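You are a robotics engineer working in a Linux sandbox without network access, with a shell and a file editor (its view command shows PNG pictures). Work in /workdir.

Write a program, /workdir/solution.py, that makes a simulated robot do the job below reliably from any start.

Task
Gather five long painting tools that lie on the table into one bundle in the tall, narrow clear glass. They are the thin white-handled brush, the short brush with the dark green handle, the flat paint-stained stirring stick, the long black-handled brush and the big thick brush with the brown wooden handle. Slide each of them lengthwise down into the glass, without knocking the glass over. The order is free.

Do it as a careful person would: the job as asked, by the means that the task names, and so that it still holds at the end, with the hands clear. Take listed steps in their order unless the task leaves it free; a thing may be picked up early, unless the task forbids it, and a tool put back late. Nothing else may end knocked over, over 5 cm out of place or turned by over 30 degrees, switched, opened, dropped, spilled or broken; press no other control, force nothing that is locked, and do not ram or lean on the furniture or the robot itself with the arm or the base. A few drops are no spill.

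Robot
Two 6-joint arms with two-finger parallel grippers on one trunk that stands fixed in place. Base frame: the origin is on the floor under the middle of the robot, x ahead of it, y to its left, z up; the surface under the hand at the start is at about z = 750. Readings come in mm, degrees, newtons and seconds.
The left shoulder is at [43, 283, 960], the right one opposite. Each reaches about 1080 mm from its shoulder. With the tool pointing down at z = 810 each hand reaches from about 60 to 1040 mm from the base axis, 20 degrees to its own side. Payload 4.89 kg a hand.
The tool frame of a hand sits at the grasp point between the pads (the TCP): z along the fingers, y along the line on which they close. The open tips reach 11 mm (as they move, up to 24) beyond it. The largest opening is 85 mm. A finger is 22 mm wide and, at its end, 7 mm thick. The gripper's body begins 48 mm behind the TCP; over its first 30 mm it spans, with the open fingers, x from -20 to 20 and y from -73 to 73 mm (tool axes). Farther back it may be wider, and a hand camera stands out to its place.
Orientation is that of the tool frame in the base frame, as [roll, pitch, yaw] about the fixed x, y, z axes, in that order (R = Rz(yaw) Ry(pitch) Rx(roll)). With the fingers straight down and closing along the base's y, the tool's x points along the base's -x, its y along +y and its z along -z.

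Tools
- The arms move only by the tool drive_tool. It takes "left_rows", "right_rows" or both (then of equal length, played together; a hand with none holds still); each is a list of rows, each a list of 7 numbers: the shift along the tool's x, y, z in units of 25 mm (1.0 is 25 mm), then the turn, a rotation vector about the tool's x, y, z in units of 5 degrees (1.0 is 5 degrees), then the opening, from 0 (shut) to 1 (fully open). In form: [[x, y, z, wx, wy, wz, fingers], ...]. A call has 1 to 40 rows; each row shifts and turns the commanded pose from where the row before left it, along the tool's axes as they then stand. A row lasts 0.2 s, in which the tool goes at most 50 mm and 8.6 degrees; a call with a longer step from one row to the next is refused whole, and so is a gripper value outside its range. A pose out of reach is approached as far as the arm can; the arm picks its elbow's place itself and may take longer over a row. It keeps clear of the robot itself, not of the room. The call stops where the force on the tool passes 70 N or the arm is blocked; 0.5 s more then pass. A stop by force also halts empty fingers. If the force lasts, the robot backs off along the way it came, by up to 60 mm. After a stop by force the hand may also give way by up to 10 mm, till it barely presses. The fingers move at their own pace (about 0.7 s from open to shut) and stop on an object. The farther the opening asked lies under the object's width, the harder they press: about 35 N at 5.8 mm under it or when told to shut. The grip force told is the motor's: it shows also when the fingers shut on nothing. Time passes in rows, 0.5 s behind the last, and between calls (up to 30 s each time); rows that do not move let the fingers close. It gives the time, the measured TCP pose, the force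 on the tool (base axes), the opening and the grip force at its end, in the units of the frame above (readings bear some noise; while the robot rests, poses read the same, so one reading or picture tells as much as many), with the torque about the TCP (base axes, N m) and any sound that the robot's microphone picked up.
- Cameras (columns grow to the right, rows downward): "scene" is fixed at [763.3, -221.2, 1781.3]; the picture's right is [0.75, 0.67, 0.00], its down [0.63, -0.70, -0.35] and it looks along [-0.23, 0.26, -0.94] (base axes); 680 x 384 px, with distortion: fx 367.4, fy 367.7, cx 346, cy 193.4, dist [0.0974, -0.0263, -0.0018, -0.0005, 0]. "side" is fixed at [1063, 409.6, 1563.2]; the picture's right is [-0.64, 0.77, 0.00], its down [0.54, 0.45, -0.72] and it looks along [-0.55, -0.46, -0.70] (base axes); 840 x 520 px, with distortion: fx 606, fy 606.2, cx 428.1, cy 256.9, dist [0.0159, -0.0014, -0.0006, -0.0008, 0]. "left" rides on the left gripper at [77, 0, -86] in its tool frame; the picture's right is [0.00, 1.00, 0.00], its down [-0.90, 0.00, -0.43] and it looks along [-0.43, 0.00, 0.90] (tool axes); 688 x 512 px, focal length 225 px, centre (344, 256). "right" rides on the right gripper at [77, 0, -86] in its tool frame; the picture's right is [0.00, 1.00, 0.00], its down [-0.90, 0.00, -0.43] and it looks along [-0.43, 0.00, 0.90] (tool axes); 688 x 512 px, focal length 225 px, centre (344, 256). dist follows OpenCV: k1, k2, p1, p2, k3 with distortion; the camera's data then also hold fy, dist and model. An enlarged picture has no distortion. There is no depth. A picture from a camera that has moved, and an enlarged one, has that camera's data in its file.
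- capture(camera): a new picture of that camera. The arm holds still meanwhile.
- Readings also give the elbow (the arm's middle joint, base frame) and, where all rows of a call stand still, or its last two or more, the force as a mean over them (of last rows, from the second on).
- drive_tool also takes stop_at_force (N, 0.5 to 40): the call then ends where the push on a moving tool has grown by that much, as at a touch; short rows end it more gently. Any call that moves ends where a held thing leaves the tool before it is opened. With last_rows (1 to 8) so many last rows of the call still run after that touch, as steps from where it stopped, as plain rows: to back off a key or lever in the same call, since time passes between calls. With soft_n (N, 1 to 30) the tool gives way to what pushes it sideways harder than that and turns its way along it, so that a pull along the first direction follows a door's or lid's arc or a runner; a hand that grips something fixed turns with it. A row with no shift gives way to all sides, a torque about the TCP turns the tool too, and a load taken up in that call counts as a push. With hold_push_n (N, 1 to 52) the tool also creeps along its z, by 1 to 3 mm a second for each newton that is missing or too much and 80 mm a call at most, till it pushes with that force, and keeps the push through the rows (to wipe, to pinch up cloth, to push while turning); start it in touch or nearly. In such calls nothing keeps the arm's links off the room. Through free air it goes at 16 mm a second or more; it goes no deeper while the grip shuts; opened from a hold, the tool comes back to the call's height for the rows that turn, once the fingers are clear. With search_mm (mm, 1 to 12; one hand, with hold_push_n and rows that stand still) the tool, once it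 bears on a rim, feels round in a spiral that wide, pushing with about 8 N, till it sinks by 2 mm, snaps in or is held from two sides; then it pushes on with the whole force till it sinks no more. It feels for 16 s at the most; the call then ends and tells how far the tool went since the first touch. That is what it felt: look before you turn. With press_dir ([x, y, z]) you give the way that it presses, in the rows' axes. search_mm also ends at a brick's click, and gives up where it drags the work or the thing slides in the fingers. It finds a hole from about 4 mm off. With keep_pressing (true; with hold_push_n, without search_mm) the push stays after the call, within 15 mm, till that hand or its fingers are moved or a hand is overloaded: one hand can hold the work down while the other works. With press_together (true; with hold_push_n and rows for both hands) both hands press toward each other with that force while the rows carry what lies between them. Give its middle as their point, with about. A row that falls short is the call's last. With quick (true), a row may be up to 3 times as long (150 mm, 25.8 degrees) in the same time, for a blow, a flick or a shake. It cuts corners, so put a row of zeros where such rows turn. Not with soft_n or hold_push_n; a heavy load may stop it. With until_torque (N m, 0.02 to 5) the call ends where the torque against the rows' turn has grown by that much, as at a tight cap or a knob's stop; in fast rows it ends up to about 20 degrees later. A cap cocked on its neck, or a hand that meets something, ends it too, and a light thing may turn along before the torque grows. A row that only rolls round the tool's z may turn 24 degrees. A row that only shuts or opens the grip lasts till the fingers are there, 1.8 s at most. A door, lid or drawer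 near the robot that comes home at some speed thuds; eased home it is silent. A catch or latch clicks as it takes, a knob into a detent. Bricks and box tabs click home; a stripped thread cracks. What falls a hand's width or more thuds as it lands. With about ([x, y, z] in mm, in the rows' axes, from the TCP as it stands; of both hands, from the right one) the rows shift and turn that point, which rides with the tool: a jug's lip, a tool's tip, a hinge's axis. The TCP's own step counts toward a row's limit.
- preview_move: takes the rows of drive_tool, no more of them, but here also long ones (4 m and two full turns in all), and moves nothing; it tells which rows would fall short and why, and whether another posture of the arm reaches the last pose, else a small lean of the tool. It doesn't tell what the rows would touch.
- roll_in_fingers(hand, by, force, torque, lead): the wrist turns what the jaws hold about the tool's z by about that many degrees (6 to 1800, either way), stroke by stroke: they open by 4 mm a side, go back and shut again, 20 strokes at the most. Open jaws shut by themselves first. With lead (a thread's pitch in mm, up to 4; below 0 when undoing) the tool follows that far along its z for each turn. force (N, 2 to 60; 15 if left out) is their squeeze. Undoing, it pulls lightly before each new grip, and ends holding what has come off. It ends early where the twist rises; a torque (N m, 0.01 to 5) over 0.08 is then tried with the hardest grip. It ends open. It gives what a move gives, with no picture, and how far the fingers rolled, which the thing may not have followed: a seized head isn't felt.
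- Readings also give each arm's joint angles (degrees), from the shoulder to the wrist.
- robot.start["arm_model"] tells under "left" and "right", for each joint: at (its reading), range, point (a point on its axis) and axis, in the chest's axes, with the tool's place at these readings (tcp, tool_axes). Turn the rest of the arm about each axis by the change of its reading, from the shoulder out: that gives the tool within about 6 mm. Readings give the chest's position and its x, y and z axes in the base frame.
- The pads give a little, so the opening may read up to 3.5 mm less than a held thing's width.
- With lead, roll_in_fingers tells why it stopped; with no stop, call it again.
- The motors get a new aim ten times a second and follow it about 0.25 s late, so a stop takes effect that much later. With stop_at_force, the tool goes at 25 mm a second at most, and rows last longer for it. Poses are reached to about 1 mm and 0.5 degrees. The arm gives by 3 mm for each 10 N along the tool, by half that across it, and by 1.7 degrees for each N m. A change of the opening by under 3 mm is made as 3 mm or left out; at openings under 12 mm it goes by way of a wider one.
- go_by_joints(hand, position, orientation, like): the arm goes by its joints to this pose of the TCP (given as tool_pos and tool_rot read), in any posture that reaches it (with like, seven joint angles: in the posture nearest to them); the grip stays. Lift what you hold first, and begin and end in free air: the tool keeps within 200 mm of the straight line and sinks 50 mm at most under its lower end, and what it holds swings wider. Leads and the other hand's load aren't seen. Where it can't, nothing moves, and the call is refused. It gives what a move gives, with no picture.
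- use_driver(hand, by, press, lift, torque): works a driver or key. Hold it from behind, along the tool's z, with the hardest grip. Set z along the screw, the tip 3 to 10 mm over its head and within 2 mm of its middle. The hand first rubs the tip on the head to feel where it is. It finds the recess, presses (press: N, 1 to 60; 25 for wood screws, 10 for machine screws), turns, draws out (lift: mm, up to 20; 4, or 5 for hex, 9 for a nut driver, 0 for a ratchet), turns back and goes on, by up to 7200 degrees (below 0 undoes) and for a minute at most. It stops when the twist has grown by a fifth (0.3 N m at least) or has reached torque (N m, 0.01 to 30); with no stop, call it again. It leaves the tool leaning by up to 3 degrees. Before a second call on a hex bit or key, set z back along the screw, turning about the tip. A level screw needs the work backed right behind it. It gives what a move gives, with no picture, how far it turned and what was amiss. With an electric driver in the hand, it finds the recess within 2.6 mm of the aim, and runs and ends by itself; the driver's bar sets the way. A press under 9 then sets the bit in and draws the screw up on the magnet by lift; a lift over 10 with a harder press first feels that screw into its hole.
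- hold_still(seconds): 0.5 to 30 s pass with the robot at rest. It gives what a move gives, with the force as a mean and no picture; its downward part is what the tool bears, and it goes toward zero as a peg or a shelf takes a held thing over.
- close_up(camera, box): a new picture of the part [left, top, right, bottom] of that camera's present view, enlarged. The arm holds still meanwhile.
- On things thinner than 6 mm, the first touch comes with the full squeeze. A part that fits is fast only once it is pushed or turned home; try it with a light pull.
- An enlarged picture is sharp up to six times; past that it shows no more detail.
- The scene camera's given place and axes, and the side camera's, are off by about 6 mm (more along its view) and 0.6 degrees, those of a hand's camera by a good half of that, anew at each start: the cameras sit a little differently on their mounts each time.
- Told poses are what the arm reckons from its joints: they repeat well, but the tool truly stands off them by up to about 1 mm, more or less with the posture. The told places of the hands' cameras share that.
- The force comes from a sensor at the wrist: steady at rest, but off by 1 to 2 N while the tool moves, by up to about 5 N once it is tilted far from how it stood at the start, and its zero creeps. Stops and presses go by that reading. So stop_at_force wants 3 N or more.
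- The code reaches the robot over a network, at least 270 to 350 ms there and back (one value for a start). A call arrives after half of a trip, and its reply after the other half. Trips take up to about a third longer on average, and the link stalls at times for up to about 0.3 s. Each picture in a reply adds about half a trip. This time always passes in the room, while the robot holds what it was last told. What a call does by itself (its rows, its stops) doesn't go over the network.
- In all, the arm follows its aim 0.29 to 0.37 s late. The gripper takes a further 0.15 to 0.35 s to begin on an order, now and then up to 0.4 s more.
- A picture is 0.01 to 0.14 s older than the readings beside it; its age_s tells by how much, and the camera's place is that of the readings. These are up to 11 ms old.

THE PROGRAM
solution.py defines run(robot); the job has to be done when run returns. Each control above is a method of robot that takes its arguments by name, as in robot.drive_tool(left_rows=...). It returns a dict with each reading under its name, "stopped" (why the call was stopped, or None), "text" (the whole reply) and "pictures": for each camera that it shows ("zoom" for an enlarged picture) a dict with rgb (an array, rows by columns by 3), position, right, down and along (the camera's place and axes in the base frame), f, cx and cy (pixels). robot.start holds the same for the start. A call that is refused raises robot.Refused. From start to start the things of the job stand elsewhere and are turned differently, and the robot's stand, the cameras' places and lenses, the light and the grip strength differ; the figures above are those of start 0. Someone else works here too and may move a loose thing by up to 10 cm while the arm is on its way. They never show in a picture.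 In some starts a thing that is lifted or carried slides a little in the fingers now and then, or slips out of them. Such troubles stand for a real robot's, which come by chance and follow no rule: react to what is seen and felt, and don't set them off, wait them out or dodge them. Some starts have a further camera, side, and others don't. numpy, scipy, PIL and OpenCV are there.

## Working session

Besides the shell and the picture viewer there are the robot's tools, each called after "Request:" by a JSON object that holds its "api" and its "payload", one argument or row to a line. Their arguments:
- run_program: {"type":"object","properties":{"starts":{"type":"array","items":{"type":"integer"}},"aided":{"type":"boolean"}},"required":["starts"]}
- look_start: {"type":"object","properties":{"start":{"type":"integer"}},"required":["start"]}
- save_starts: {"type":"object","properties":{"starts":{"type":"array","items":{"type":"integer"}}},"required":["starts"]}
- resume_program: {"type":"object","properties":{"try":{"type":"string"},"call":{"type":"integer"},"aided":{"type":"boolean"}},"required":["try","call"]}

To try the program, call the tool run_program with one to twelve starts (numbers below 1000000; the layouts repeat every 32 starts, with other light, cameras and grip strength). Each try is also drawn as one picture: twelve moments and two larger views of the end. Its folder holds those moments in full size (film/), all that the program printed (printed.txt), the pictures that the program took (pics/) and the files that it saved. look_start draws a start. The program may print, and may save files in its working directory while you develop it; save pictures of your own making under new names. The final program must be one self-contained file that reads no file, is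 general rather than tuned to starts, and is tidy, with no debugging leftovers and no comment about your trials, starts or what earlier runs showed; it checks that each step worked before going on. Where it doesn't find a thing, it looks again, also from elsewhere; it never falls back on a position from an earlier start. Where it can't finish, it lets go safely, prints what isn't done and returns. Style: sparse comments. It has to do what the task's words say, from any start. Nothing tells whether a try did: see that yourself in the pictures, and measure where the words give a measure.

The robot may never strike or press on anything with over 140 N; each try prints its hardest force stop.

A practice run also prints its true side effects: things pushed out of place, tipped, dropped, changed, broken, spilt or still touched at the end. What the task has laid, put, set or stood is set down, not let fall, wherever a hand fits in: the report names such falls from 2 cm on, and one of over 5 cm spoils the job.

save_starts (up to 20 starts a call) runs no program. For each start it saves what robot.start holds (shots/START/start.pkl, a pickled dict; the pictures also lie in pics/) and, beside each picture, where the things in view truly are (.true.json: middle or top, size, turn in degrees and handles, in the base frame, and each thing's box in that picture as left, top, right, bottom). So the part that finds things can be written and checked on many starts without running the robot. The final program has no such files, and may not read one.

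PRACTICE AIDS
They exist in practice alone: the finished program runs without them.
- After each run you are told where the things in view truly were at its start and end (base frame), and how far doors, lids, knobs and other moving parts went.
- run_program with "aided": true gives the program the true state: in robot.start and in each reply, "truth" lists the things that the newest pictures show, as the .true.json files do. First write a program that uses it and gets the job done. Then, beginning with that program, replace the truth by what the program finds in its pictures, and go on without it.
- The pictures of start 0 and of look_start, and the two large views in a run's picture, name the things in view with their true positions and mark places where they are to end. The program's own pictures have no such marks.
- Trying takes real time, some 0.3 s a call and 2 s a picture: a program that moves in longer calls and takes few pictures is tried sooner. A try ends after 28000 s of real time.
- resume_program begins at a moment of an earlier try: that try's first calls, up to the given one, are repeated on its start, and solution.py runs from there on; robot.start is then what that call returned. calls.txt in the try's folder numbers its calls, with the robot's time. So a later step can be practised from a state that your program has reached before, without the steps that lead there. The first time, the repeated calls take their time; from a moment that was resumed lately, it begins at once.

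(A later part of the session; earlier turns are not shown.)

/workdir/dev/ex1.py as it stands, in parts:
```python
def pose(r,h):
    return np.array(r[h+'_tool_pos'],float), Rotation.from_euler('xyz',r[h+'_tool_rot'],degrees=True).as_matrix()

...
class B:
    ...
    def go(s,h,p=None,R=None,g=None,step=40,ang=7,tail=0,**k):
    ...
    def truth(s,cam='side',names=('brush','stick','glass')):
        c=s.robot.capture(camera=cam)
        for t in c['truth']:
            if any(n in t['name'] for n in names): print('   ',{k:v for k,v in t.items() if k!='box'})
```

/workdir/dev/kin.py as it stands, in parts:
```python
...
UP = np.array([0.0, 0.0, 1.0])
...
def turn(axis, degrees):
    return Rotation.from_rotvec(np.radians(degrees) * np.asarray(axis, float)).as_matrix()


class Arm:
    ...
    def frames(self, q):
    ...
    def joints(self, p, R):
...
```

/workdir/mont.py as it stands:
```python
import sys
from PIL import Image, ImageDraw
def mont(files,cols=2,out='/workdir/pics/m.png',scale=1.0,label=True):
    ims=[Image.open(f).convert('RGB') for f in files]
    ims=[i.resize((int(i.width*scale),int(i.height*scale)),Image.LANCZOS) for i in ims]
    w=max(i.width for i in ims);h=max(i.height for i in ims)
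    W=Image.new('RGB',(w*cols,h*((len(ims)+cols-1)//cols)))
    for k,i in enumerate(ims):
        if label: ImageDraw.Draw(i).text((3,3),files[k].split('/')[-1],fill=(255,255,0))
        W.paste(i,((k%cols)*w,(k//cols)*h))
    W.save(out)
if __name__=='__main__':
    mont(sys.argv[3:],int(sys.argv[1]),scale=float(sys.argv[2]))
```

Request:
{"api": "run_program", "payload": {
  "starts": [0],
  "aided": true
}}

```text
start 0: the program ran to its end; ended at 29 s after 18 calls; force stops 0; side effects: none; picture: runs/004_start0/film.png
truly, at the start (base frame, mm): white brush middle [730.0, -176.0, 753.0], turned -21.0 degrees; tall glass middle [693.0, 91.0, 825.0], turned 68.0 degrees; green brush middle [720.0, -203.0, 753.0], turned -13.0 degrees; stirring stick middle [605.0, 248.0, 752.0], turned -168.0 degrees; art brush middle [465.0, 77.0, 755.0], turned 147.0 degrees; big wooden brush middle [614.0, -45.0, 756.0], turned -168.0 degrees; folded kitchen paper middle [437.0, -174.0, 761.0], its own corners [[478.0, -328.0, 751.0], [502.0, -54.0, 750.0], [362.0, -23.0, 750.0], [377.0, -289.0, 751.0]], 100% lying open; used kitchen paper middle [608.0, -277.0, 751.0], its own corners [[498.0, -338.0, 750.0], [703.0, -395.0, 750.0], [719.0, -195.0, 758.0], [531.0, -128.0, 750.0]], 100% lying open
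truly, at the end (base frame, mm): white brush middle [730.0, -176.0, 753.0], turned -21.0 degrees; tall glass middle [693.0, 91.0, 825.0], turned 68.0 degrees; green brush middle [720.0, -203.0, 753.0], turned -13.0 degrees; stirring stick middle [605.0, 248.0, 752.0], turned -168.0 degrees; art brush middle [465.0, 77.0, 755.0], turned 147.0 degrees; big wooden brush middle [614.0, -45.0, 756.0], turned -168.0 degrees; sponge with red paint middle [335.0, 17.0, 765.0]; folded kitchen paper middle [437.0, -174.0, 761.0], its own corners [[478.0, -328.0, 751.0], [502.0, -54.0, 750.0], [362.0, -23.0, 750.0], [377.0, -289.0, 751.0]], 100% lying open; used kitchen paper middle [608.0, -277.0, 751.0], its own corners [[498.0, -338.0, 750.0], [703.0, -395.0, 750.0], [719.0, -195.0, 758.0], [531.0, -128.0, 750.0]], 100% lying open; orange paint pump middle [944.0, 275.0, 988.0], slid to -0.0 (shut 0.0, open 13.0); pleated white paper middle [317.0, -157.0, 756.0], its own corners [[341.0, -218.0, 750.0], [349.0, -130.0, 750.0], [295.0, -78.0, 750.0], [288.0, -196.0, 752.0]], 87% lying open
truly, parts that move: orange paint pump slides from 0 (shut) to 13 (open) mm: -0 at the start, -0 to -0 on the way, -0 at the end
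2.1 left pos [ 520.   150.1 1049.9] err [ 0.   0.1 -0.1] [-0. -0.  0.] F [-0.1, 0.0, 0.6] w 85.1 0.0 None []
6.7 right pos [ 500.4 -139.2 1162.3] err [ 0.4  0.  -0.2] [-0.1  0.2 -0.2] F [1.0, -0.8, -0.1] w 85.1 0.1 None []
9.4 left pos [ 520.   150.2 1049.9] err [ 0.   0.2 -0.1] [-0. -0.  0.] F [-0.2, 0.2, 0.5] w 85.1 0.1 None []
15.0 left pos [ 520.   150.3 1050. ] err [0.  0.3 0. ] [ 0.   0.1 -0.2] F [-0.8, 0.3, 0.7] w 85.1 0.0 None []
18.9 left pos [ 520.   150.3 1050. ] err [0.  0.3 0. ] [ 0.   0.1 -0.2] F [-0.8, 0.3, 0.2] w 25.3 0.1 None []
22.5 left pos [ 520.   150.3 1050. ] err [0.  0.3 0. ] [ 0.   0.1 -0.2] F [-0.4, 0.2, 0.1] w 0.0 26.6 None []
28.0 left pos [ 520.   150.2 1050.1] err [0.  0.2 0.1] [0. 0. 0.] F [0.0, 0.1, 0.4] w 0.0 27.4 None []
```

```bash
cd /workdir; ls runs/004_start0/pics/*.png; python3 mont.py 3 1 $(ls runs/004_start0/pics/*zoom.png) $(ls runs/004_start0/pics/*left.png | tail -1)
```

```text
runs/004_start0/pics/000_left.png
runs/004_start0/pics/000_right.png
runs/004_start0/pics/000_scene.png
runs/004_start0/pics/000_side.png
runs/004_start0/pics/004_right.png
runs/004_start0/pics/006_zoom.png
runs/004_start0/pics/007_left.png
runs/004_start0/pics/010_zoom.png
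runs/004_start0/pics/011_left.png
runs/004_start0/pics/013_zoom.png
runs/004_start0/pics/014_left.png
runs/004_start0/pics/017_zoom.png
runs/004_start0/pics/018_left.png
runs/004_start0/pics/021_zoom.png
runs/004_start0/pics/022_left.png
```

View /workdir/pics/m.png

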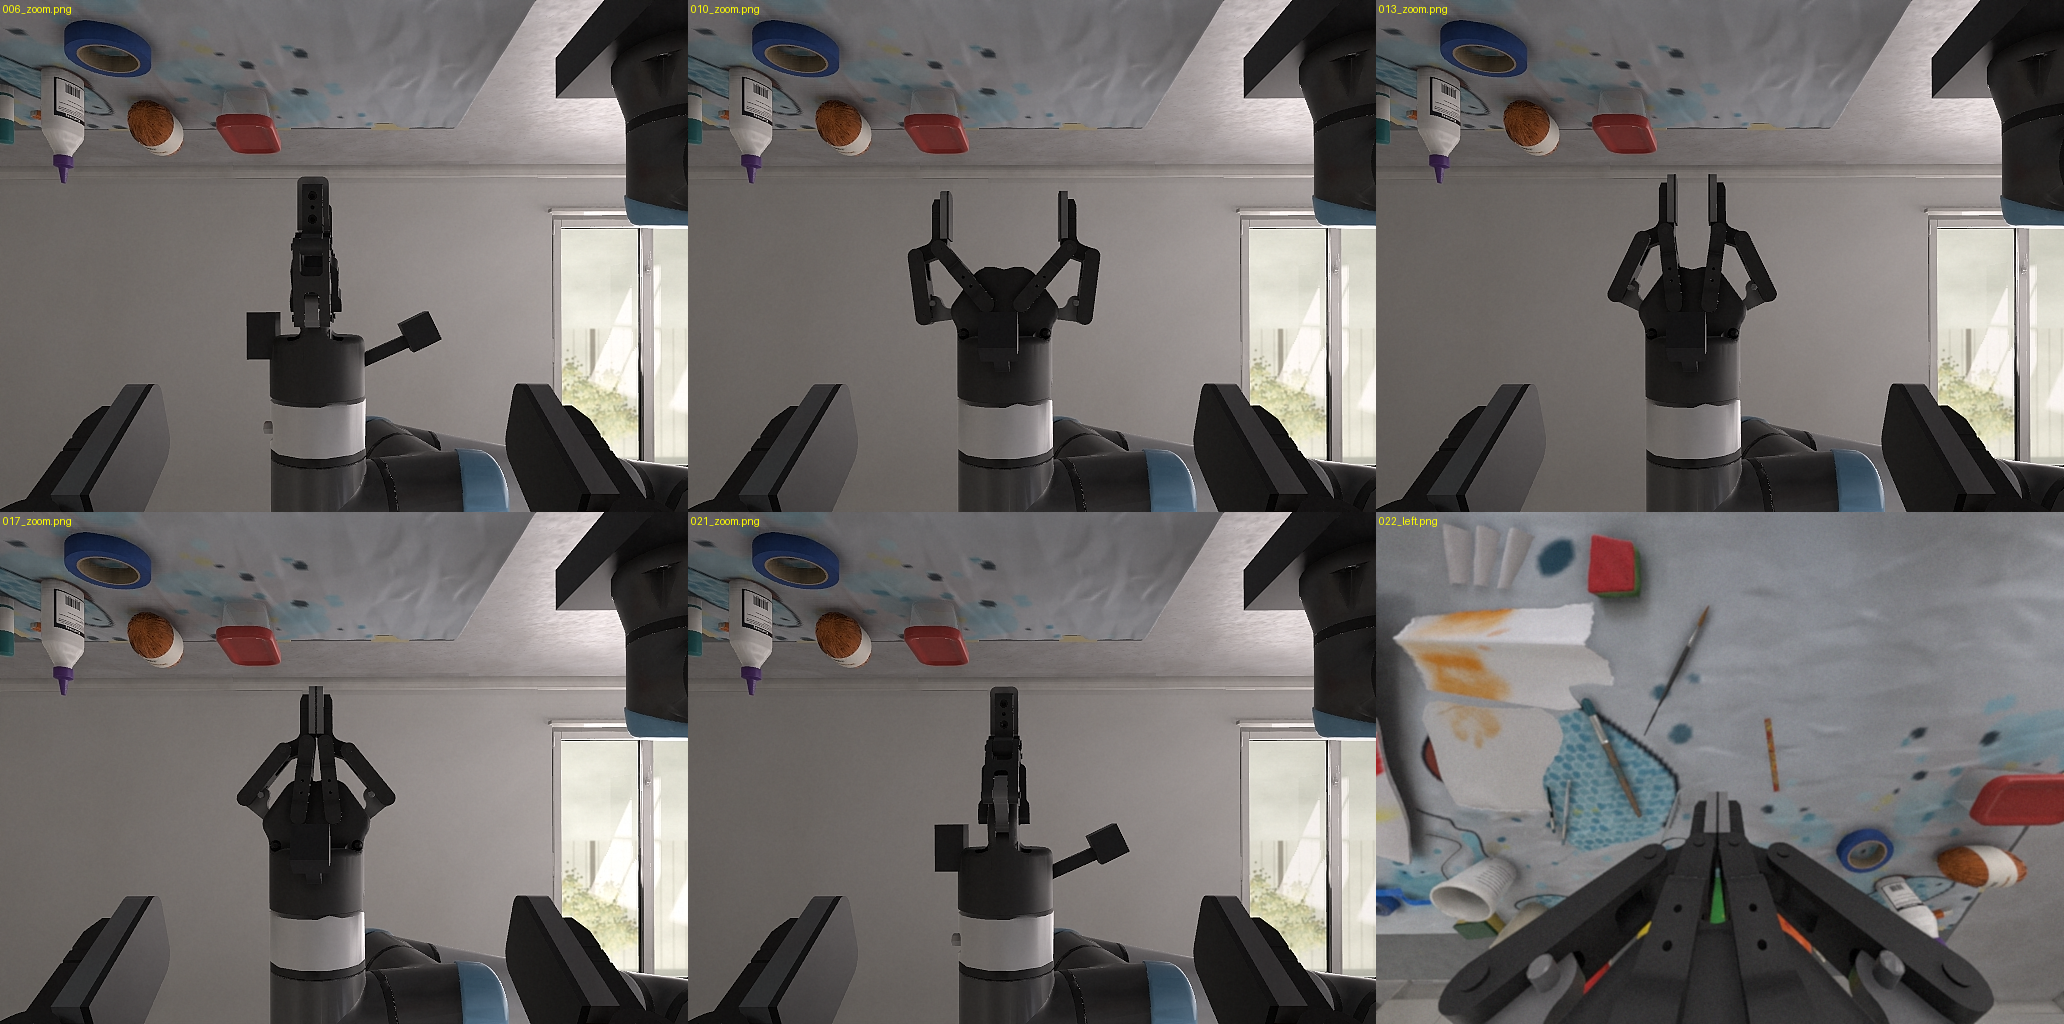

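```bash
cd /workdir/dev; cat > util.py <<'E'
import json,numpy as np,cv2
from PIL import Image
def load(path):
    path=path[:-4] if path.endswith('.png') else path
    d=json.load(open(path+'.json'))
    d={k:(np.array(v) if isinstance(v,list) else v) for k,v in d.items()}
    d['rgb']=np.array(Image.open(path+'.png').convert('RGB'))
    return d
def proj(p,P):
    d=np.asarray(P,float)-p['position']
    z=d@p['along']
    return np.stack([p['cx']+p['f']*(d@p['right'])/z,p['cy']+p.get('fy',p['f'])*(d@p['down'])/z],-1)
def save(im,name='m'): Image.fromarray(np.clip(im,0,255).astype(np.uint8)).save(f'/workdir/pics/{name}.png')
E
python3 - <<'E'
from util import *
out=[]
for f,ax in(('021',-1),('017',1),('013',1)):
    p=load(f'../runs/004_start0/pics/{f}_zoom')
    S=3
    u,v=np.meshgrid(np.arange(-110,110,1/S),np.arange(-220,40,1/S))
    P=np.stack([520+ax*u,150+0*u,1050-v],-1)
    uv=(proj(p,P)-.5).astype(np.float32)
    im=cv2.remap(p['rgb'],uv[...,0],uv[...,1],cv2.INTER_CUBIC)
    im=np.clip((im/255.)**.6*255,0,255).astype(np.uint8)
    for a in range(-100,110,20):
        im[:,(a+110)*S]=(255,255,0); cv2.putText(im,str(a),((a+110)*S+2,12),0,.4,(255,0,0))
    for a in range(-200,40,20):
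        im[(a+220)*S]=(255,255,0); cv2.putText(im,str(a),(2,(a+220)*S-2),0,.4,(255,0,0))
    out.append(im)
save(np.hstack(out))
E
```

```text
(no output)
```

View /workdir/pics/m.png

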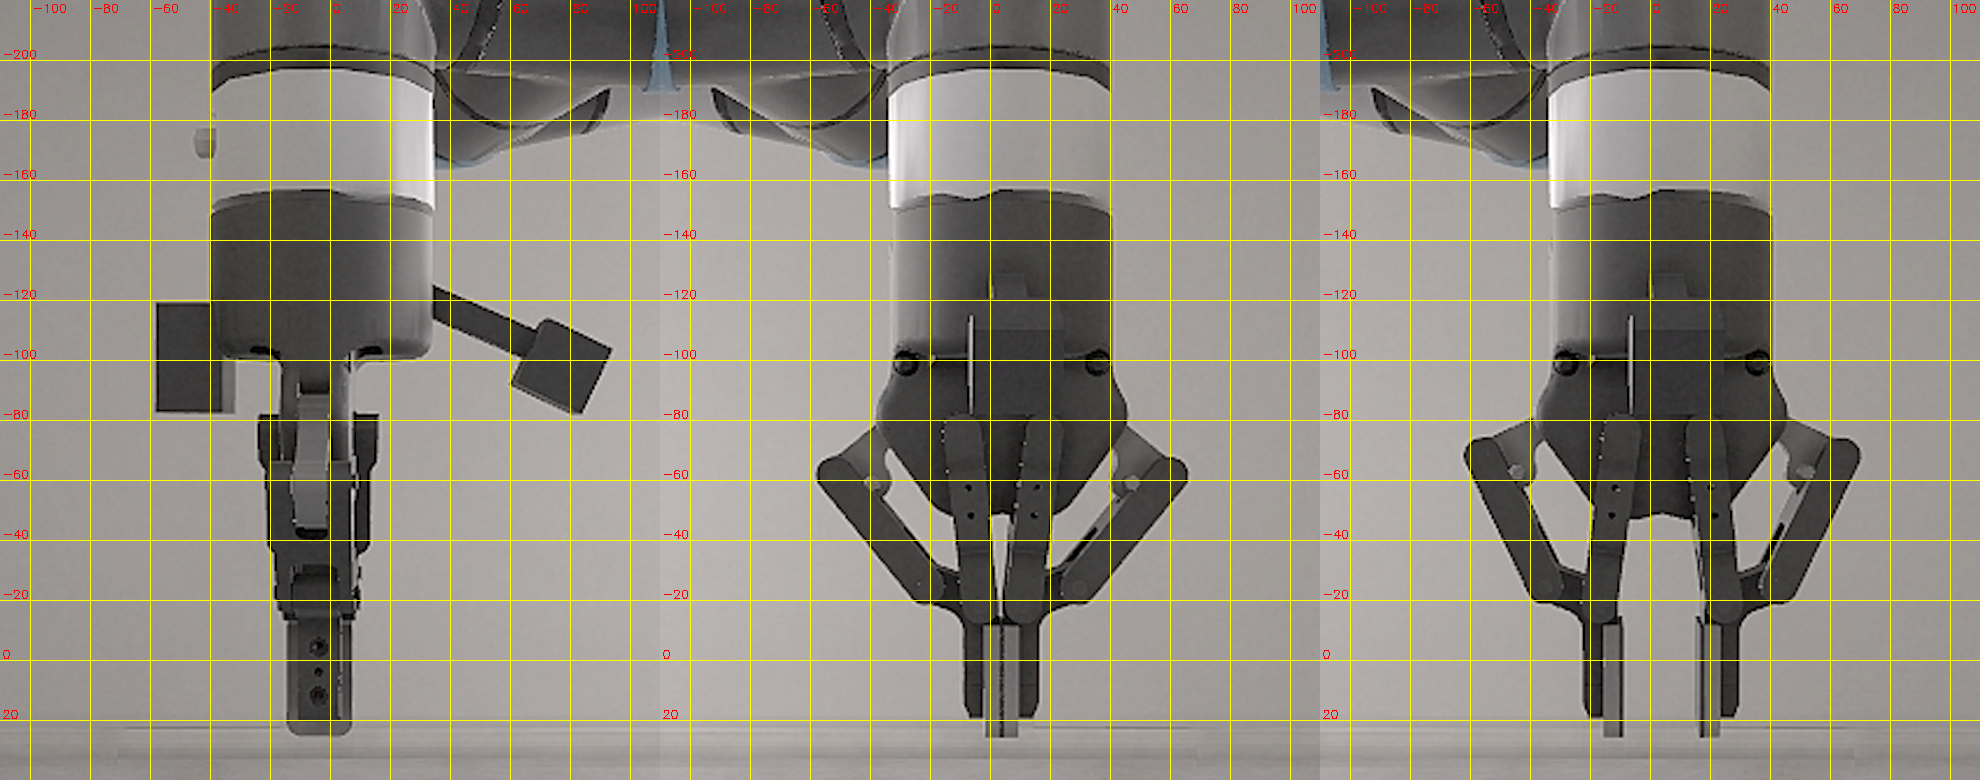

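```bash
cd /workdir/dev; cat > t.py <<'E'
LEN={'white brush':179,'green brush':122,'stirring stick':150,'art brush':225,'big wooden brush':247}
def jmove(b,arm,p,R,g=None):
    h=arm.name
    p0,R0=b.cmd[h]
    q0,q1=arm.joints(p0,R0),arm.joints(p,R)
    print('q',np.round(q0),np.round(q1))
    if g is not None: b.g[h]=g
    for n in range(2,80):
        ps=[arm.frames(q0+(q1-q0)*t)[4:] for t in np.linspace(0,1,n+1)]
        ps[0]=(p0,R0);ps[-1]=(p,R)
        rows=[[*(Ra.T@(pb-pa)/25),*(np.degrees(Rotation.from_matrix(Ra.T@Rb).as_rotvec())/5),b.g[h]] for (pa,Ra),(pb,Rb) in zip(ps,ps[1:])]
        A=np.array(rows)
        if np.linalg.norm(A[:,:3],axis=1).max()<1.7 and np.linalg.norm(A[:,3:6],axis=1).max()<1.6: break
    for i in range(0,len(rows),40):
        r=b.robot.drive_tool(**{h+'_rows':A[i:i+40].tolist()})
    b.cmd[h]=(p,R); b.r=r
    print(r['time_s'],h,'jmove',n,np.round(pose(r,h)[0]-p,1),r['stopped'],r[h+'_joint angles'],r[h+'_gripper_width'])

def pick(b,arm,t,s,th,w):
    h=arm.name
    yaw=np.radians(t['yaw']); bb=np.array([np.cos(yaw),np.sin(yaw),0])
    foot=np.array(t['centre'])-bb*LEN[t['name']]/2
    c,sn=np.cos(np.radians(th)),np.sin(np.radians(th))
    z=-c*UP-sn*bb; x=-c*bb+sn*UP; R=np.column_stack([x,np.cross(z,x),z])
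    g=foot+s*bb; g[2]=750
    p=g-24.5*z+(11*x if th>0 else 0)
    jmove(b,arm,p+UP*280,R,w/85)
    b.go(h,p+UP*60,tail=1)
    b.robot.capture(camera=h)
    b.go(h,p+UP*6,tail=1)
    r=b.go(h,p-UP*4,step=1.5,stop_at_force=3)
    r=b.robot.hold_still(seconds=.5); print(pose(r,h)[0]-p,r[h+'_ft_force'])
    b.go(h,b.cmd[h][0]+UP*.5,tail=3)
    b.go(h,g=0,tail=2)
    p=b.cmd[h][0]
    b.robot.capture(camera=h)
    b.go(h,p+UP*30,step=10)
    b.go(h,p+UP*300)
    b.robot.capture(camera=h)
    b.truth('side',(t['name'],))
    return R.T@(foot-p),R.T@bb

def put_pose(ft,bt,foot,psi,phi):
    u=np.array([np.cos(np.radians(psi)),np.sin(np.radians(psi)),0])
    bb=np.cos(np.radians(phi))*UP+np.sin(np.radians(phi))*u
    y=np.cross(UP,u)*-1
    A=np.column_stack([bt,[0,1,0],np.cross(bt,[0,1,0])]); Bm=np.column_stack([bb,y,np.cross(bb,y)])
    R=Bm@A.T
    if R[:,2]@u<0:
        y=-y;Bm=np.column_stack([bb,y,np.cross(bb,y)]);R=Bm@A.T
    return foot-R@ft,R,u

def run(robot):
    b=B(robot)
    T={t['name']:t for t in robot.start['truth']}
    L,Rr=Arm('left',robot.start),Arm('right',robot.start)
    G=np.array(T['tall glass']['centre'])
    Rv=turn([1,0,0],45)@turn(UP,90)@D
    jmove(b,Rr,np.array([G[0],G[1]-450,1100.])-Rv@[77,0,-86],Rv)
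    for name,s,th,w in (('art brush',172,0,24),('stirring stick',138,20,26),('big wooden brush',180,0,28)):
        ft,bt=pick(b,L,T[name],s,th,w)
        psi=-15
        u=np.array([np.cos(np.radians(psi)),np.sin(np.radians(psi)),0])
        f=G-18*u
        p,R,u=put_pose(ft,bt,np.array([f[0],f[1],1020]),psi,0)
        jmove(b,L,p,R)
        b.go('left',p-UP*100,tail=2)
        robot.capture(camera='left'); b.truth('right',(name,'glass'))
        p,R,u=put_pose(ft,bt,np.array([f[0],f[1],785]),psi,10)
        b.go('left',p,R,step=15,tail=1)
        b.go('left',p-UP*(28 if name=='art brush' else 12),step=2,stop_at_force=3)
        print('foot',b.cmd['left'][0]+R@ft)
        robot.capture(camera='left'); b.truth('right',(name,'glass'))
        b.go('left',g=w/85,tail=3)
        b.go('left',b.cmd['left'][0]-R[:,2]*60,step=15)
        b.truth('right',('brush','stick','glass'))
        b.go('left',b.cmd['left'][0]+UP*200)
E
cat kin.py ex1.py t.py > ../solution.py
```

```text
(no output)
```

Request:
{"api": "run_program", "payload": {
  "starts": [0],
  "aided": true
}}

```text
start 0: the program ran to its end; ended at 138 s after 76 calls; force stops 0; side effects: none; picture: runs/005_start0/film.png
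truly, at the start (base frame, mm): white brush middle [730.0, -176.0, 753.0], turned -21.0 degrees; tall glass middle [693.0, 91.0, 825.0], turned 68.0 degrees; green brush middle [720.0, -203.0, 753.0], turned -13.0 degrees; stirring stick middle [605.0, 248.0, 752.0], turned -168.0 degrees; art brush middle [465.0, 77.0, 755.0], turned 147.0 degrees; big wooden brush middle [614.0, -45.0, 756.0], turned -168.0 degrees; folded kitchen paper middle [437.0, -174.0, 761.0], its own corners [[478.0, -328.0, 751.0], [502.0, -54.0, 750.0], [362.0, -23.0, 750.0], [377.0, -289.0, 751.0]], 100% lying open; used kitchen paper middle [608.0, -277.0, 751.0], its own corners [[498.0, -338.0, 750.0], [703.0, -395.0, 750.0], [719.0, -195.0, 758.0], [531.0, -128.0, 750.0]], 100% lying open
truly, at the end (base frame, mm): white brush middle [730.0, -176.0, 753.0], turned -21.0 degrees; tall glass middle [693.0, 91.0, 825.0], turned 68.0 degrees; green brush middle [720.0, -203.0, 753.0], turned -13.0 degrees; stirring stick middle [697.0, 91.0, 838.0], turned -14.0 degrees; art brush middle [709.0, 86.0, 874.0], turned -17.0 degrees; big wooden brush middle [698.0, 89.0, 886.0], turned -16.0 degrees; used kitchen paper middle [608.0, -277.0, 751.0], its own corners [[498.0, -338.0, 750.0], [703.0, -395.0, 750.0], [719.0, -195.0, 758.0], [531.0, -128.0, 750.0]], 100% lying open; red paint pump middle [1034.0, -130.0, 988.0], slid to -0.0 (shut 0.0, open 13.0); feta tub middle [888.0, -387.0, 794.0], turned 90.0 degrees; green paint pump middle [974.0, 140.0, 988.0], slid to -0.0 (shut 0.0, open 13.0); orange paint pump middle [944.0, 275.0, 988.0], slid to -0.0 (shut 0.0, open 13.0); yellow paint pump middle [1004.0, 5.0, 988.0], slid to -0.0 (shut 0.0, open 13.0); red paint bottle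 middle [1020.0, -130.0, 851.0], turned 90.0 degrees; folded kitchen paper middle [437.0, -174.0, 762.0], its own corners [[478.0, -328.0, 751.0], [502.0, -54.0, 750.0], [362.0, -23.0, 750.0], [376.0, -289.0, 751.0]], 100% lying open
truly, parts that move: red paint pump slides from 0 (shut) to 13 (open) mm: -0 at the start, -0 to -0 on the way, -0 at the end; yellow paint pump slides from 0 (shut) to 13 (open) mm: -0 at the start, -0 to -0 on the way, -0 at the end; green paint pump slides from 0 (shut) to 13 (open) mm: -0 at the start, -0 to -0 on the way, -0 at the end; orange paint pump slides from 0 (shut) to 13 (open) mm: -0 at the start, -0 to -0 on the way, -0 at the end
   {'name': 'big wooden brush', 'centre': [613.0, -45.0, 1056.0], 'size': [247.0, 14.0, 12.0], 'yaw': -168.0, 'tilt': 0, 'foot_top_z': [1050.0, 1062.0]}
q [  33.   26.   68.   94.   90. -135.] [ 18.  18. 114. 222.  93.   0.]
121.5 left jmove 22 [-1.2 -1.4  0.8] None [17.9, 18.3, 0.0, 113.6, 222.1, 92.8, -0.2] 13.1
123.5 left pos [ 657.4   99.  1102.4] err [-0.5 -0.9  1.4] [ 0.2 -0.  -0.1] F [-2.5, -2.0, 3.1] w 13.1 34.6 None []
    {'name': 'tall glass', 'centre': [693.0, 91.0, 825.0], 'size': [64.0, 62.0, 150.0], 'yaw': 68.0, 'tilt': 0, 'foot_top_z': [750.0, 900.0]}
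    {'name': 'big wooden brush', 'centre': [675.0, 94.0, 1045.0], 'size': [247.0, 14.0, 12.0], 'yaw': 175.0, 'tilt': 91, 'foot_top_z': [921.0, 1169.0]}
127.7 left pos [688.1  91.1 967.2] err [-0.4 -0.6  0.8] [ 0.1 -0.1 -0.1] F [-2.3, -2.1, 1.9] w 13.1 34.7 None []
129.9 left pos [688.2  91.2 955.7] err [-0.3 -0.5  1.3] [ 0.1 -0.1 -0.1] F [-2.1, -1.6, 2.7] w 13.1 34.4 None []
foot [675.61333513  95.65874281 773.        ]
    {'name': 'tall glass', 'centre': [693.0, 91.0, 825.0], 'size': [64.0, 62.0, 150.0], 'yaw': 68.0, 'tilt': 0, 'foot_top_z': [750.0, 900.0]}
    {'name': 'big wooden brush', 'centre': [696.0, 89.0, 896.0], 'size': [247.0, 14.0, 12.0], 'yaw': -16.0, 'tilt': 81, 'foot_top_z': [772.0, 1019.0]}
133.0 left pos [688.2  91.2 955.7] err [-0.3 -0.5  1.3] [ 0.1 -0.1 -0.1] F [-2.5, -1.6, 3.0] w 27.5 0.1 None []
135.0 left pos [631.  106.3 965.1] err [-0.5 -0.7  0.3] [ 0.1 -0.2 -0.1] F [-2.1, -1.8, 2.7] w 28.2 0.1 None []
    {'name': 'white brush', 'centre': [730.0, -176.0, 753.0], 'size': [179.0, 6.0, 6.0], 'yaw': -21.0, 'tilt': 0, 'foot_top_z': [750.0, 756.0]}
    {'name': 'tall glass', 'centre': [693.0, 91.0, 825.0], 'size': [64.0, 62.0, 150.0], 'yaw': 68.0, 'tilt': 0, 'foot_top_z': [750.0, 900.0]}
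    {'name': 'green brush', 'centre': [720.0, -203.0, 753.0], 'size': [122.0, 6.0, 5.0], 'yaw': -13.0, 'tilt': 0, 'foot_top_z': [750.0, 755.0]}
    {'name': 'stirring stick', 'centre': [697.0, 91.0, 838.0], 'size': [150.0, 12.0, 4.0], 'yaw': -14.0, 'tilt': 79, 'foot_top_z': [764.0, 912.0]}
    {'name': 'art brush', 'centre': [709.0, 86.0, 874.0], 'size': [225.0, 9.0, 10.0], 'yaw': -17.0, 'tilt': 76, 'foot_top_z': [764.0, 985.0]}
    {'name': 'big wooden brush', 'centre': [698.0, 89.0, 886.0], 'size': [247.0, 14.0, 12.0], 'yaw': -16.0, 'tilt': 79, 'foot_top_z': [764.0, 1009.0]}
137.6 left pos [ 630.3  106.3 1165.2] err [-1.2 -0.7  0.4] [ 0.1 -0.  -0.1] F [-2.3, -1.9, 1.9] w 27.5 0.0 None []
```

```bash
cd /workdir; head -62 runs/005_start0/printed.txt | grep -v -e "'white brush" -e "'green brush"| cut -c1-230; ls runs/005_start0/pics/*.png | tr '\n' ' '; python3 mont.py 4 0.75 $(ls runs/005_start0/pics/*left.png | tail -15) $(ls runs/005_start0/pics/*right.png | tail -1)
```

```text
q [ 6. -4. 91. 88. 90.  6.] [ -12.   19.   83.   90.   46. -106.]
3.8 right jmove 14 [ 0.1 -0.6  0.1] None [-11.8, 18.7, 0.0, 82.6, 89.8, 46.2, -106.3] 85.1
q [ 7. -3. 91. 88. 90.  7.] [ 25.  -4. 107. 103.  90. 172.]
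8.7 left jmove 19 [ 0.3 -0.1  0.2] None [24.7, -3.9, 0.0, 106.7, 102.6, 90.0, 171.7] 24.0
11.1 left pos [415.7 109.8 834.9] err [0.6 0.4 0.4] [ 0.1  0.2 -0.1] F [-0.2, 0.0, 0.6] w 24.0 0.1 None []
13.2 left pos [415.4 109.4 780.3] err [ 0.3 -0.  -0.2] [ 0.1  0.2 -0.1] F [-0.7, -0.1, 0.3] w 24.0 0.1 None []
15.4 left pos [414.9 109.5 774. ] err [-0.2  0.1  3.5] [ 0.1  0.2 -0.1] F [-0.1, 0.0, 0.9] w 24.0 0.1 stopped in row 7 (left hand): the force on the tool changed by as much as was asked; the commanded pose now lies on the row's li
[-0.19910121  0.09397742 -0.5       ] [-0.2, -0.2, 0.7]
18.5 left pos [415.  109.5 774. ] err [ 0.1  0.  -0.5] [0. 0. 0.] F [0.0, -0.4, 0.7] w 24.0 0.0 None []
20.5 left pos [415.1 109.6 774.3] err [ 0.2  0.1 -0.2] [0. 0. 0.] F [-0.2, -0.1, 0.7] w 7.7 35.1 None []
22.5 left pos [415.3 109.7 804.8] err [0.4 0.2 0.3] [0. 0. 0.] F [-0.4, 0.3, -0.6] w 7.7 34.9 None []
24.9 left pos [ 414.8  110.2 1074.6] err [-0.1  0.7  0.1] [0. 0. 0.] F [-0.6, -0.2, -0.5] w 7.7 34.5 None []
    {'name': 'art brush', 'centre': [465.0, 77.0, 1055.0], 'size': [225.0, 9.0, 10.0], 'yaw': 147.0, 'tilt': 0, 'foot_top_z': [1050.0, 1060.0]}
q [ 25.  -4. 104. 100.  90. 172.] [ 18.  19. 114. 223.  93.  -0.]
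31.8 left jmove 24 [-0.7  1.8  1. ] None [17.6, 18.9, 0.0, 114.5, 223.5, 92.7, -0.1] 7.0
33.8 left pos [ 656.5  102.7 1093.1] err [-0.3  2.   0.9] [0.  0.  0.1] F [-2.3, -2.0, 2.7] w 7.0 34.5 None []
    {'name': 'tall glass', 'centre': [693.0, 91.0, 825.0], 'size': [64.0, 62.0, 150.0], 'yaw': 68.0, 'tilt': 0, 'foot_top_z': [750.0, 900.0]}
    {'name': 'art brush', 'centre': [675.0, 97.0, 1034.0], 'size': [225.0, 9.0, 10.0], 'yaw': 13.0, 'tilt': 90, 'foot_top_z': [921.0, 1146.0]}
37.9 left pos [686.3  94.3 958.9] err [0.3 1.4 0.9] [ 0.  -0.   0.2] F [-2.5, -1.3, 2.7] w 7.0 34.8 None []
41.4 left pos [685.9  94.  937.7] err [-0.1  1.1  7.7] [-0.  -0.2  0.2] F [-1.5, -1.6, 3.5] w 7.0 35.0 stopped in row 13 (left hand): the force on the tool changed by as much as was asked; the commanded pose now lies on the row's 
foot [675.55536287  96.74117001 764.71207733]
    {'name': 'tall glass', 'centre': [693.0, 91.0, 825.0], 'size': [64.0, 62.0, 150.0], 'yaw': 68.0, 'tilt': 0, 'foot_top_z': [750.0, 900.0]}
    {'name': 'art brush', 'centre': [694.0, 92.0, 875.0], 'size': [225.0, 9.0, 10.0], 'yaw': -14.0, 'tilt': 80, 'foot_top_z': [764.0, 987.0]}
44.6 left pos [685.8  94.  937.7] err [-0.1  0.   0. ] [ 0.   0.1 -0. ] F [-2.2, -1.6, 2.8] w 24.3 0.1 None []
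46.6 left pos [628.  109.2 947.8] err [-0.8 -0.1 -0.3] [ 0.   0.1 -0. ] F [-1.7, -1.5, 2.1] w 24.3 0.1 None []
    {'name': 'tall glass', 'centre': [693.0, 91.0, 825.0], 'size': [64.0, 62.0, 150.0], 'yaw': 68.0, 'tilt': 0, 'foot_top_z': [750.0, 900.0]}
    {'name': 'stirring stick', 'centre': [605.0, 248.0, 752.0], 'size': [150.0, 12.0, 4.0], 'yaw': -168.0, 'tilt': 0, 'foot_top_z': [750.0, 754.0]}
    {'name': 'art brush', 'centre': [705.0, 90.0, 870.0], 'size': [225.0, 9.0, 10.0], 'yaw': -13.0, 'tilt': 69, 'foot_top_z': [764.0, 977.0]}
    {'name': 'big wooden brush', 'centre': [614.0, -45.0, 756.0], 'size': [247.0, 14.0, 12.0], 'yaw': -168.0, 'tilt': 0, 'foot_top_z': [750.0, 762.0]}
49.3 left pos [ 628.5  109.8 1147.1] err [-0.3  0.5 -1. ] [0.1 0.2 0. ] F [-2.8, -1.8, 1.8] w 24.3 0.0 None []
q [ 18.  15. 121. 216.  93.   1.] [   9.   -4.  114.  128.   97. -160.]
54.7 left jmove 22 [-0.6  0.4 -0.1] None [9.1, -4.5, 0.0, 114.1, 128.4, 96.8, -160.0] 27.2
57.1 left pos [545.1 235.6 836.1] err [-0.2  0.3 -0.7] [-0.2  0.1  0. ] F [-0.3, -0.2, 1.1] w 27.2 0.1 None []
59.2 left pos [545.3 235.6 782. ] err [ 0.   0.3 -0.8] [-0.2  0.2  0. ] F [-0.7, -0.4, 1.0] w 27.2 0.1 None []
61.4 left pos [545.5 235.4 776.1] err [0.2 0.1 3.3] [-0.2  0.2  0. ] F [0.0, -0.1, 1.6] w 27.2 0.0 stopped in row 7 (left hand): the force on the tool changed by as much as was asked; the commanded pose now lies on the row's line,
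[ 0.20894141  0.09152729 -0.68469079] [-0.2, 0.0, 1.4]
64.5 left pos [545.5 235.4 776.1] err [ 0.   0.  -0.5] [0. 0. 0.] F [-0.3, 0.0, 1.3] w 27.2 0.0 None []
66.6 left pos [545.4 235.5 776.7] err [-0.1  0.1  0.1] [0. 0. 0.] F [-0.3, -0.4, 1.2] w 12.2 34.6 None []
68.6 left pos [545.  235.7 806.3] err [-0.5  0.3 -0.3] [0. 0. 0.] F [-0.5, -0.2, 0.2] w 12.2 34.7 None []
71.0 left pos [ 544.2  235.  1076.8] err [-1.3 -0.4  0.2] [0. 0. 0.] F [-0.5, -0.4, 0.1] w 12.2 35.3 None []
    {'name': 'stirring stick', 'centre': [604.0, 247.0, 1052.0], 'size': [150.0, 12.0, 4.0], 'yaw': -168.0, 'tilt': 0, 'foot_top_z': [1050.0, 1054.0]}
q [   9.   -5.  112.  125.   97. -160.] [ 18.  11. 115. 196.  93.   1.]
77.4 left jmove 22 [-2.1 -0.7  0.3] None [17.7, 11.0, 0.0, 115.3, 196.2, 92.2, 0.6] 12.2
79.4 left pos [ 650.6  101.4 1055.9] err [-1.2 -0.6  0.1] [ 0.1 -0.1 -0. ] F [-2.0, -1.5, 2.4] w 12.2 34.7 None []
    {'name': 'tall glass', 'centre': [693.0, 91.0, 825.0], 'size': [64.0, 62.0, 150.0], 'yaw': 68.0, 'tilt': 0, 'foot_top_z': [750.0, 900.0]}
    {'name': 'stirring stick', 'centre': [674.0, 95.0, 995.0], 'size': [150.0, 12.0, 4.0], 'yaw': -96.0, 'tilt': 90, 'foot_top_z': [920.0, 1070.0]}
83.3 left pos [674.2  95.2 923.4] err [-0.8 -0.6  0.4] [ 0.2 -0.4 -0.1] F [-1.3, -0.9, 1.7] w 12.2 34.3 None []
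85.5 left pos [674.2  95.5 911.5] err [-0.8 -0.3  0.5] [ 0.2 -0.4 -0.1] F [-1.9, -1.7, 1.9] w 12.2 34.7 None []
foot [675.61333513  95.65874281 773.        ]
    {'name': 'tall glass', 'centre': [693.0, 91.0, 825.0], 'size': [64.0, 62.0, 150.0], 'yaw': 68.0, 'tilt': 0, 'foot_top_z': [750.0, 900.0]}
    {'name': 'stirring stick', 'centre': [688.0, 92.0, 846.0], 'size': [150.0, 12.0, 4.0], 'yaw': -17.0, 'tilt': 80, 'foot_top_z': [771.0, 920.0]}
88.7 left pos [674.1  95.6 911.9] err [-0.9 -0.2  0.9] [ 0.3 -0.4  0. ] F [-1.1, -0.9, 4.1] w 25.3 0.1 None []
90.7 left pos [623.8 108.7 941.1] err [-1.  -0.5  0.1] [ 0.2 -0.4 -0.1] F [-1.3, -1.4, 1.2] w 25.9 0.0 None []
    {'name': 'tall glass', 'centre': [693.0, 91.0, 825.0], 'size': [64.0, 62.0, 150.0], 'yaw': 68.0, 'tilt': 0, 'foot_top_z': [750.0, 900.0]}
    {'name': 'stirring stick', 'centre': [692.0, 91.0, 837.0], 'size': [150.0, 12.0, 4.0], 'yaw': -16.0, 'tilt': 75, 'foot_top_z': [764.0, 910.0]}
    {'name': 'art brush', 'centre': [706.0, 86.0, 873.0], 'size': [225.0, 9.0, 10.0], 'yaw': -18.0, 'tilt': 72, 'foot_top_z': [764.0, 981.0]}
    {'name': 'big wooden brush', 'centre': [614.0, -45.0, 756.0], 'size': [247.0, 14.0, 12.0], 'yaw': -168.0, 'tilt': 0, 'foot_top_z': [750.0, 762.0]}
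93.3 left pos [ 622.6  108.6 1141. ] err [-2.2 -0.6 -0. ] [ 0.3 -0.2 -0.1] F [-1.8, -1.6, 1.9] w 25.9 0.1 None []
runs/005_start0/pics/000_left.png runs/005_start0/pics/000_right.png runs/005_start0/pics/000_scene.png runs/005_start0/pics/000_side.png runs/005_start0/pics/005_left.png runs/005_start0/pics/013_left.png runs/005_start0/pics/016_left.png runs/005_start0/pics/017_side.png runs/005_start0/pics/022_left.png runs/005_start0/pics/023_right.png runs/005_start0/pics/027_left.png runs/005_start0/pics/028_right.png runs/005_start0/pics/032_right.png runs/005_start0/pics/037_left.png runs/005_start0/pics/045_left.png runs/005_start0/pics/048_left.png runs/005_start0/pics/049_side.png runs/005_start0/pics/054_left.png runs/005_start0/pics/055_right.png runs/005_start0/pics/059_left.png runs/005_start0/pics/060_right.png runs/005_start0/pics/064_right.png runs/005_start0/pics/069_left.png runs/005_start0/pics/076_left.png runs/005_start0/pics/080_left.png runs/005_start0/pics/081_side.png runs/005_start0/pics/085_left.png runs/005_start0/pics/086_right.png runs/005_start0/pics/090_left.png runs/005_start0/pics/091_right.png runs/005_start0/pics/094_right.png 
```

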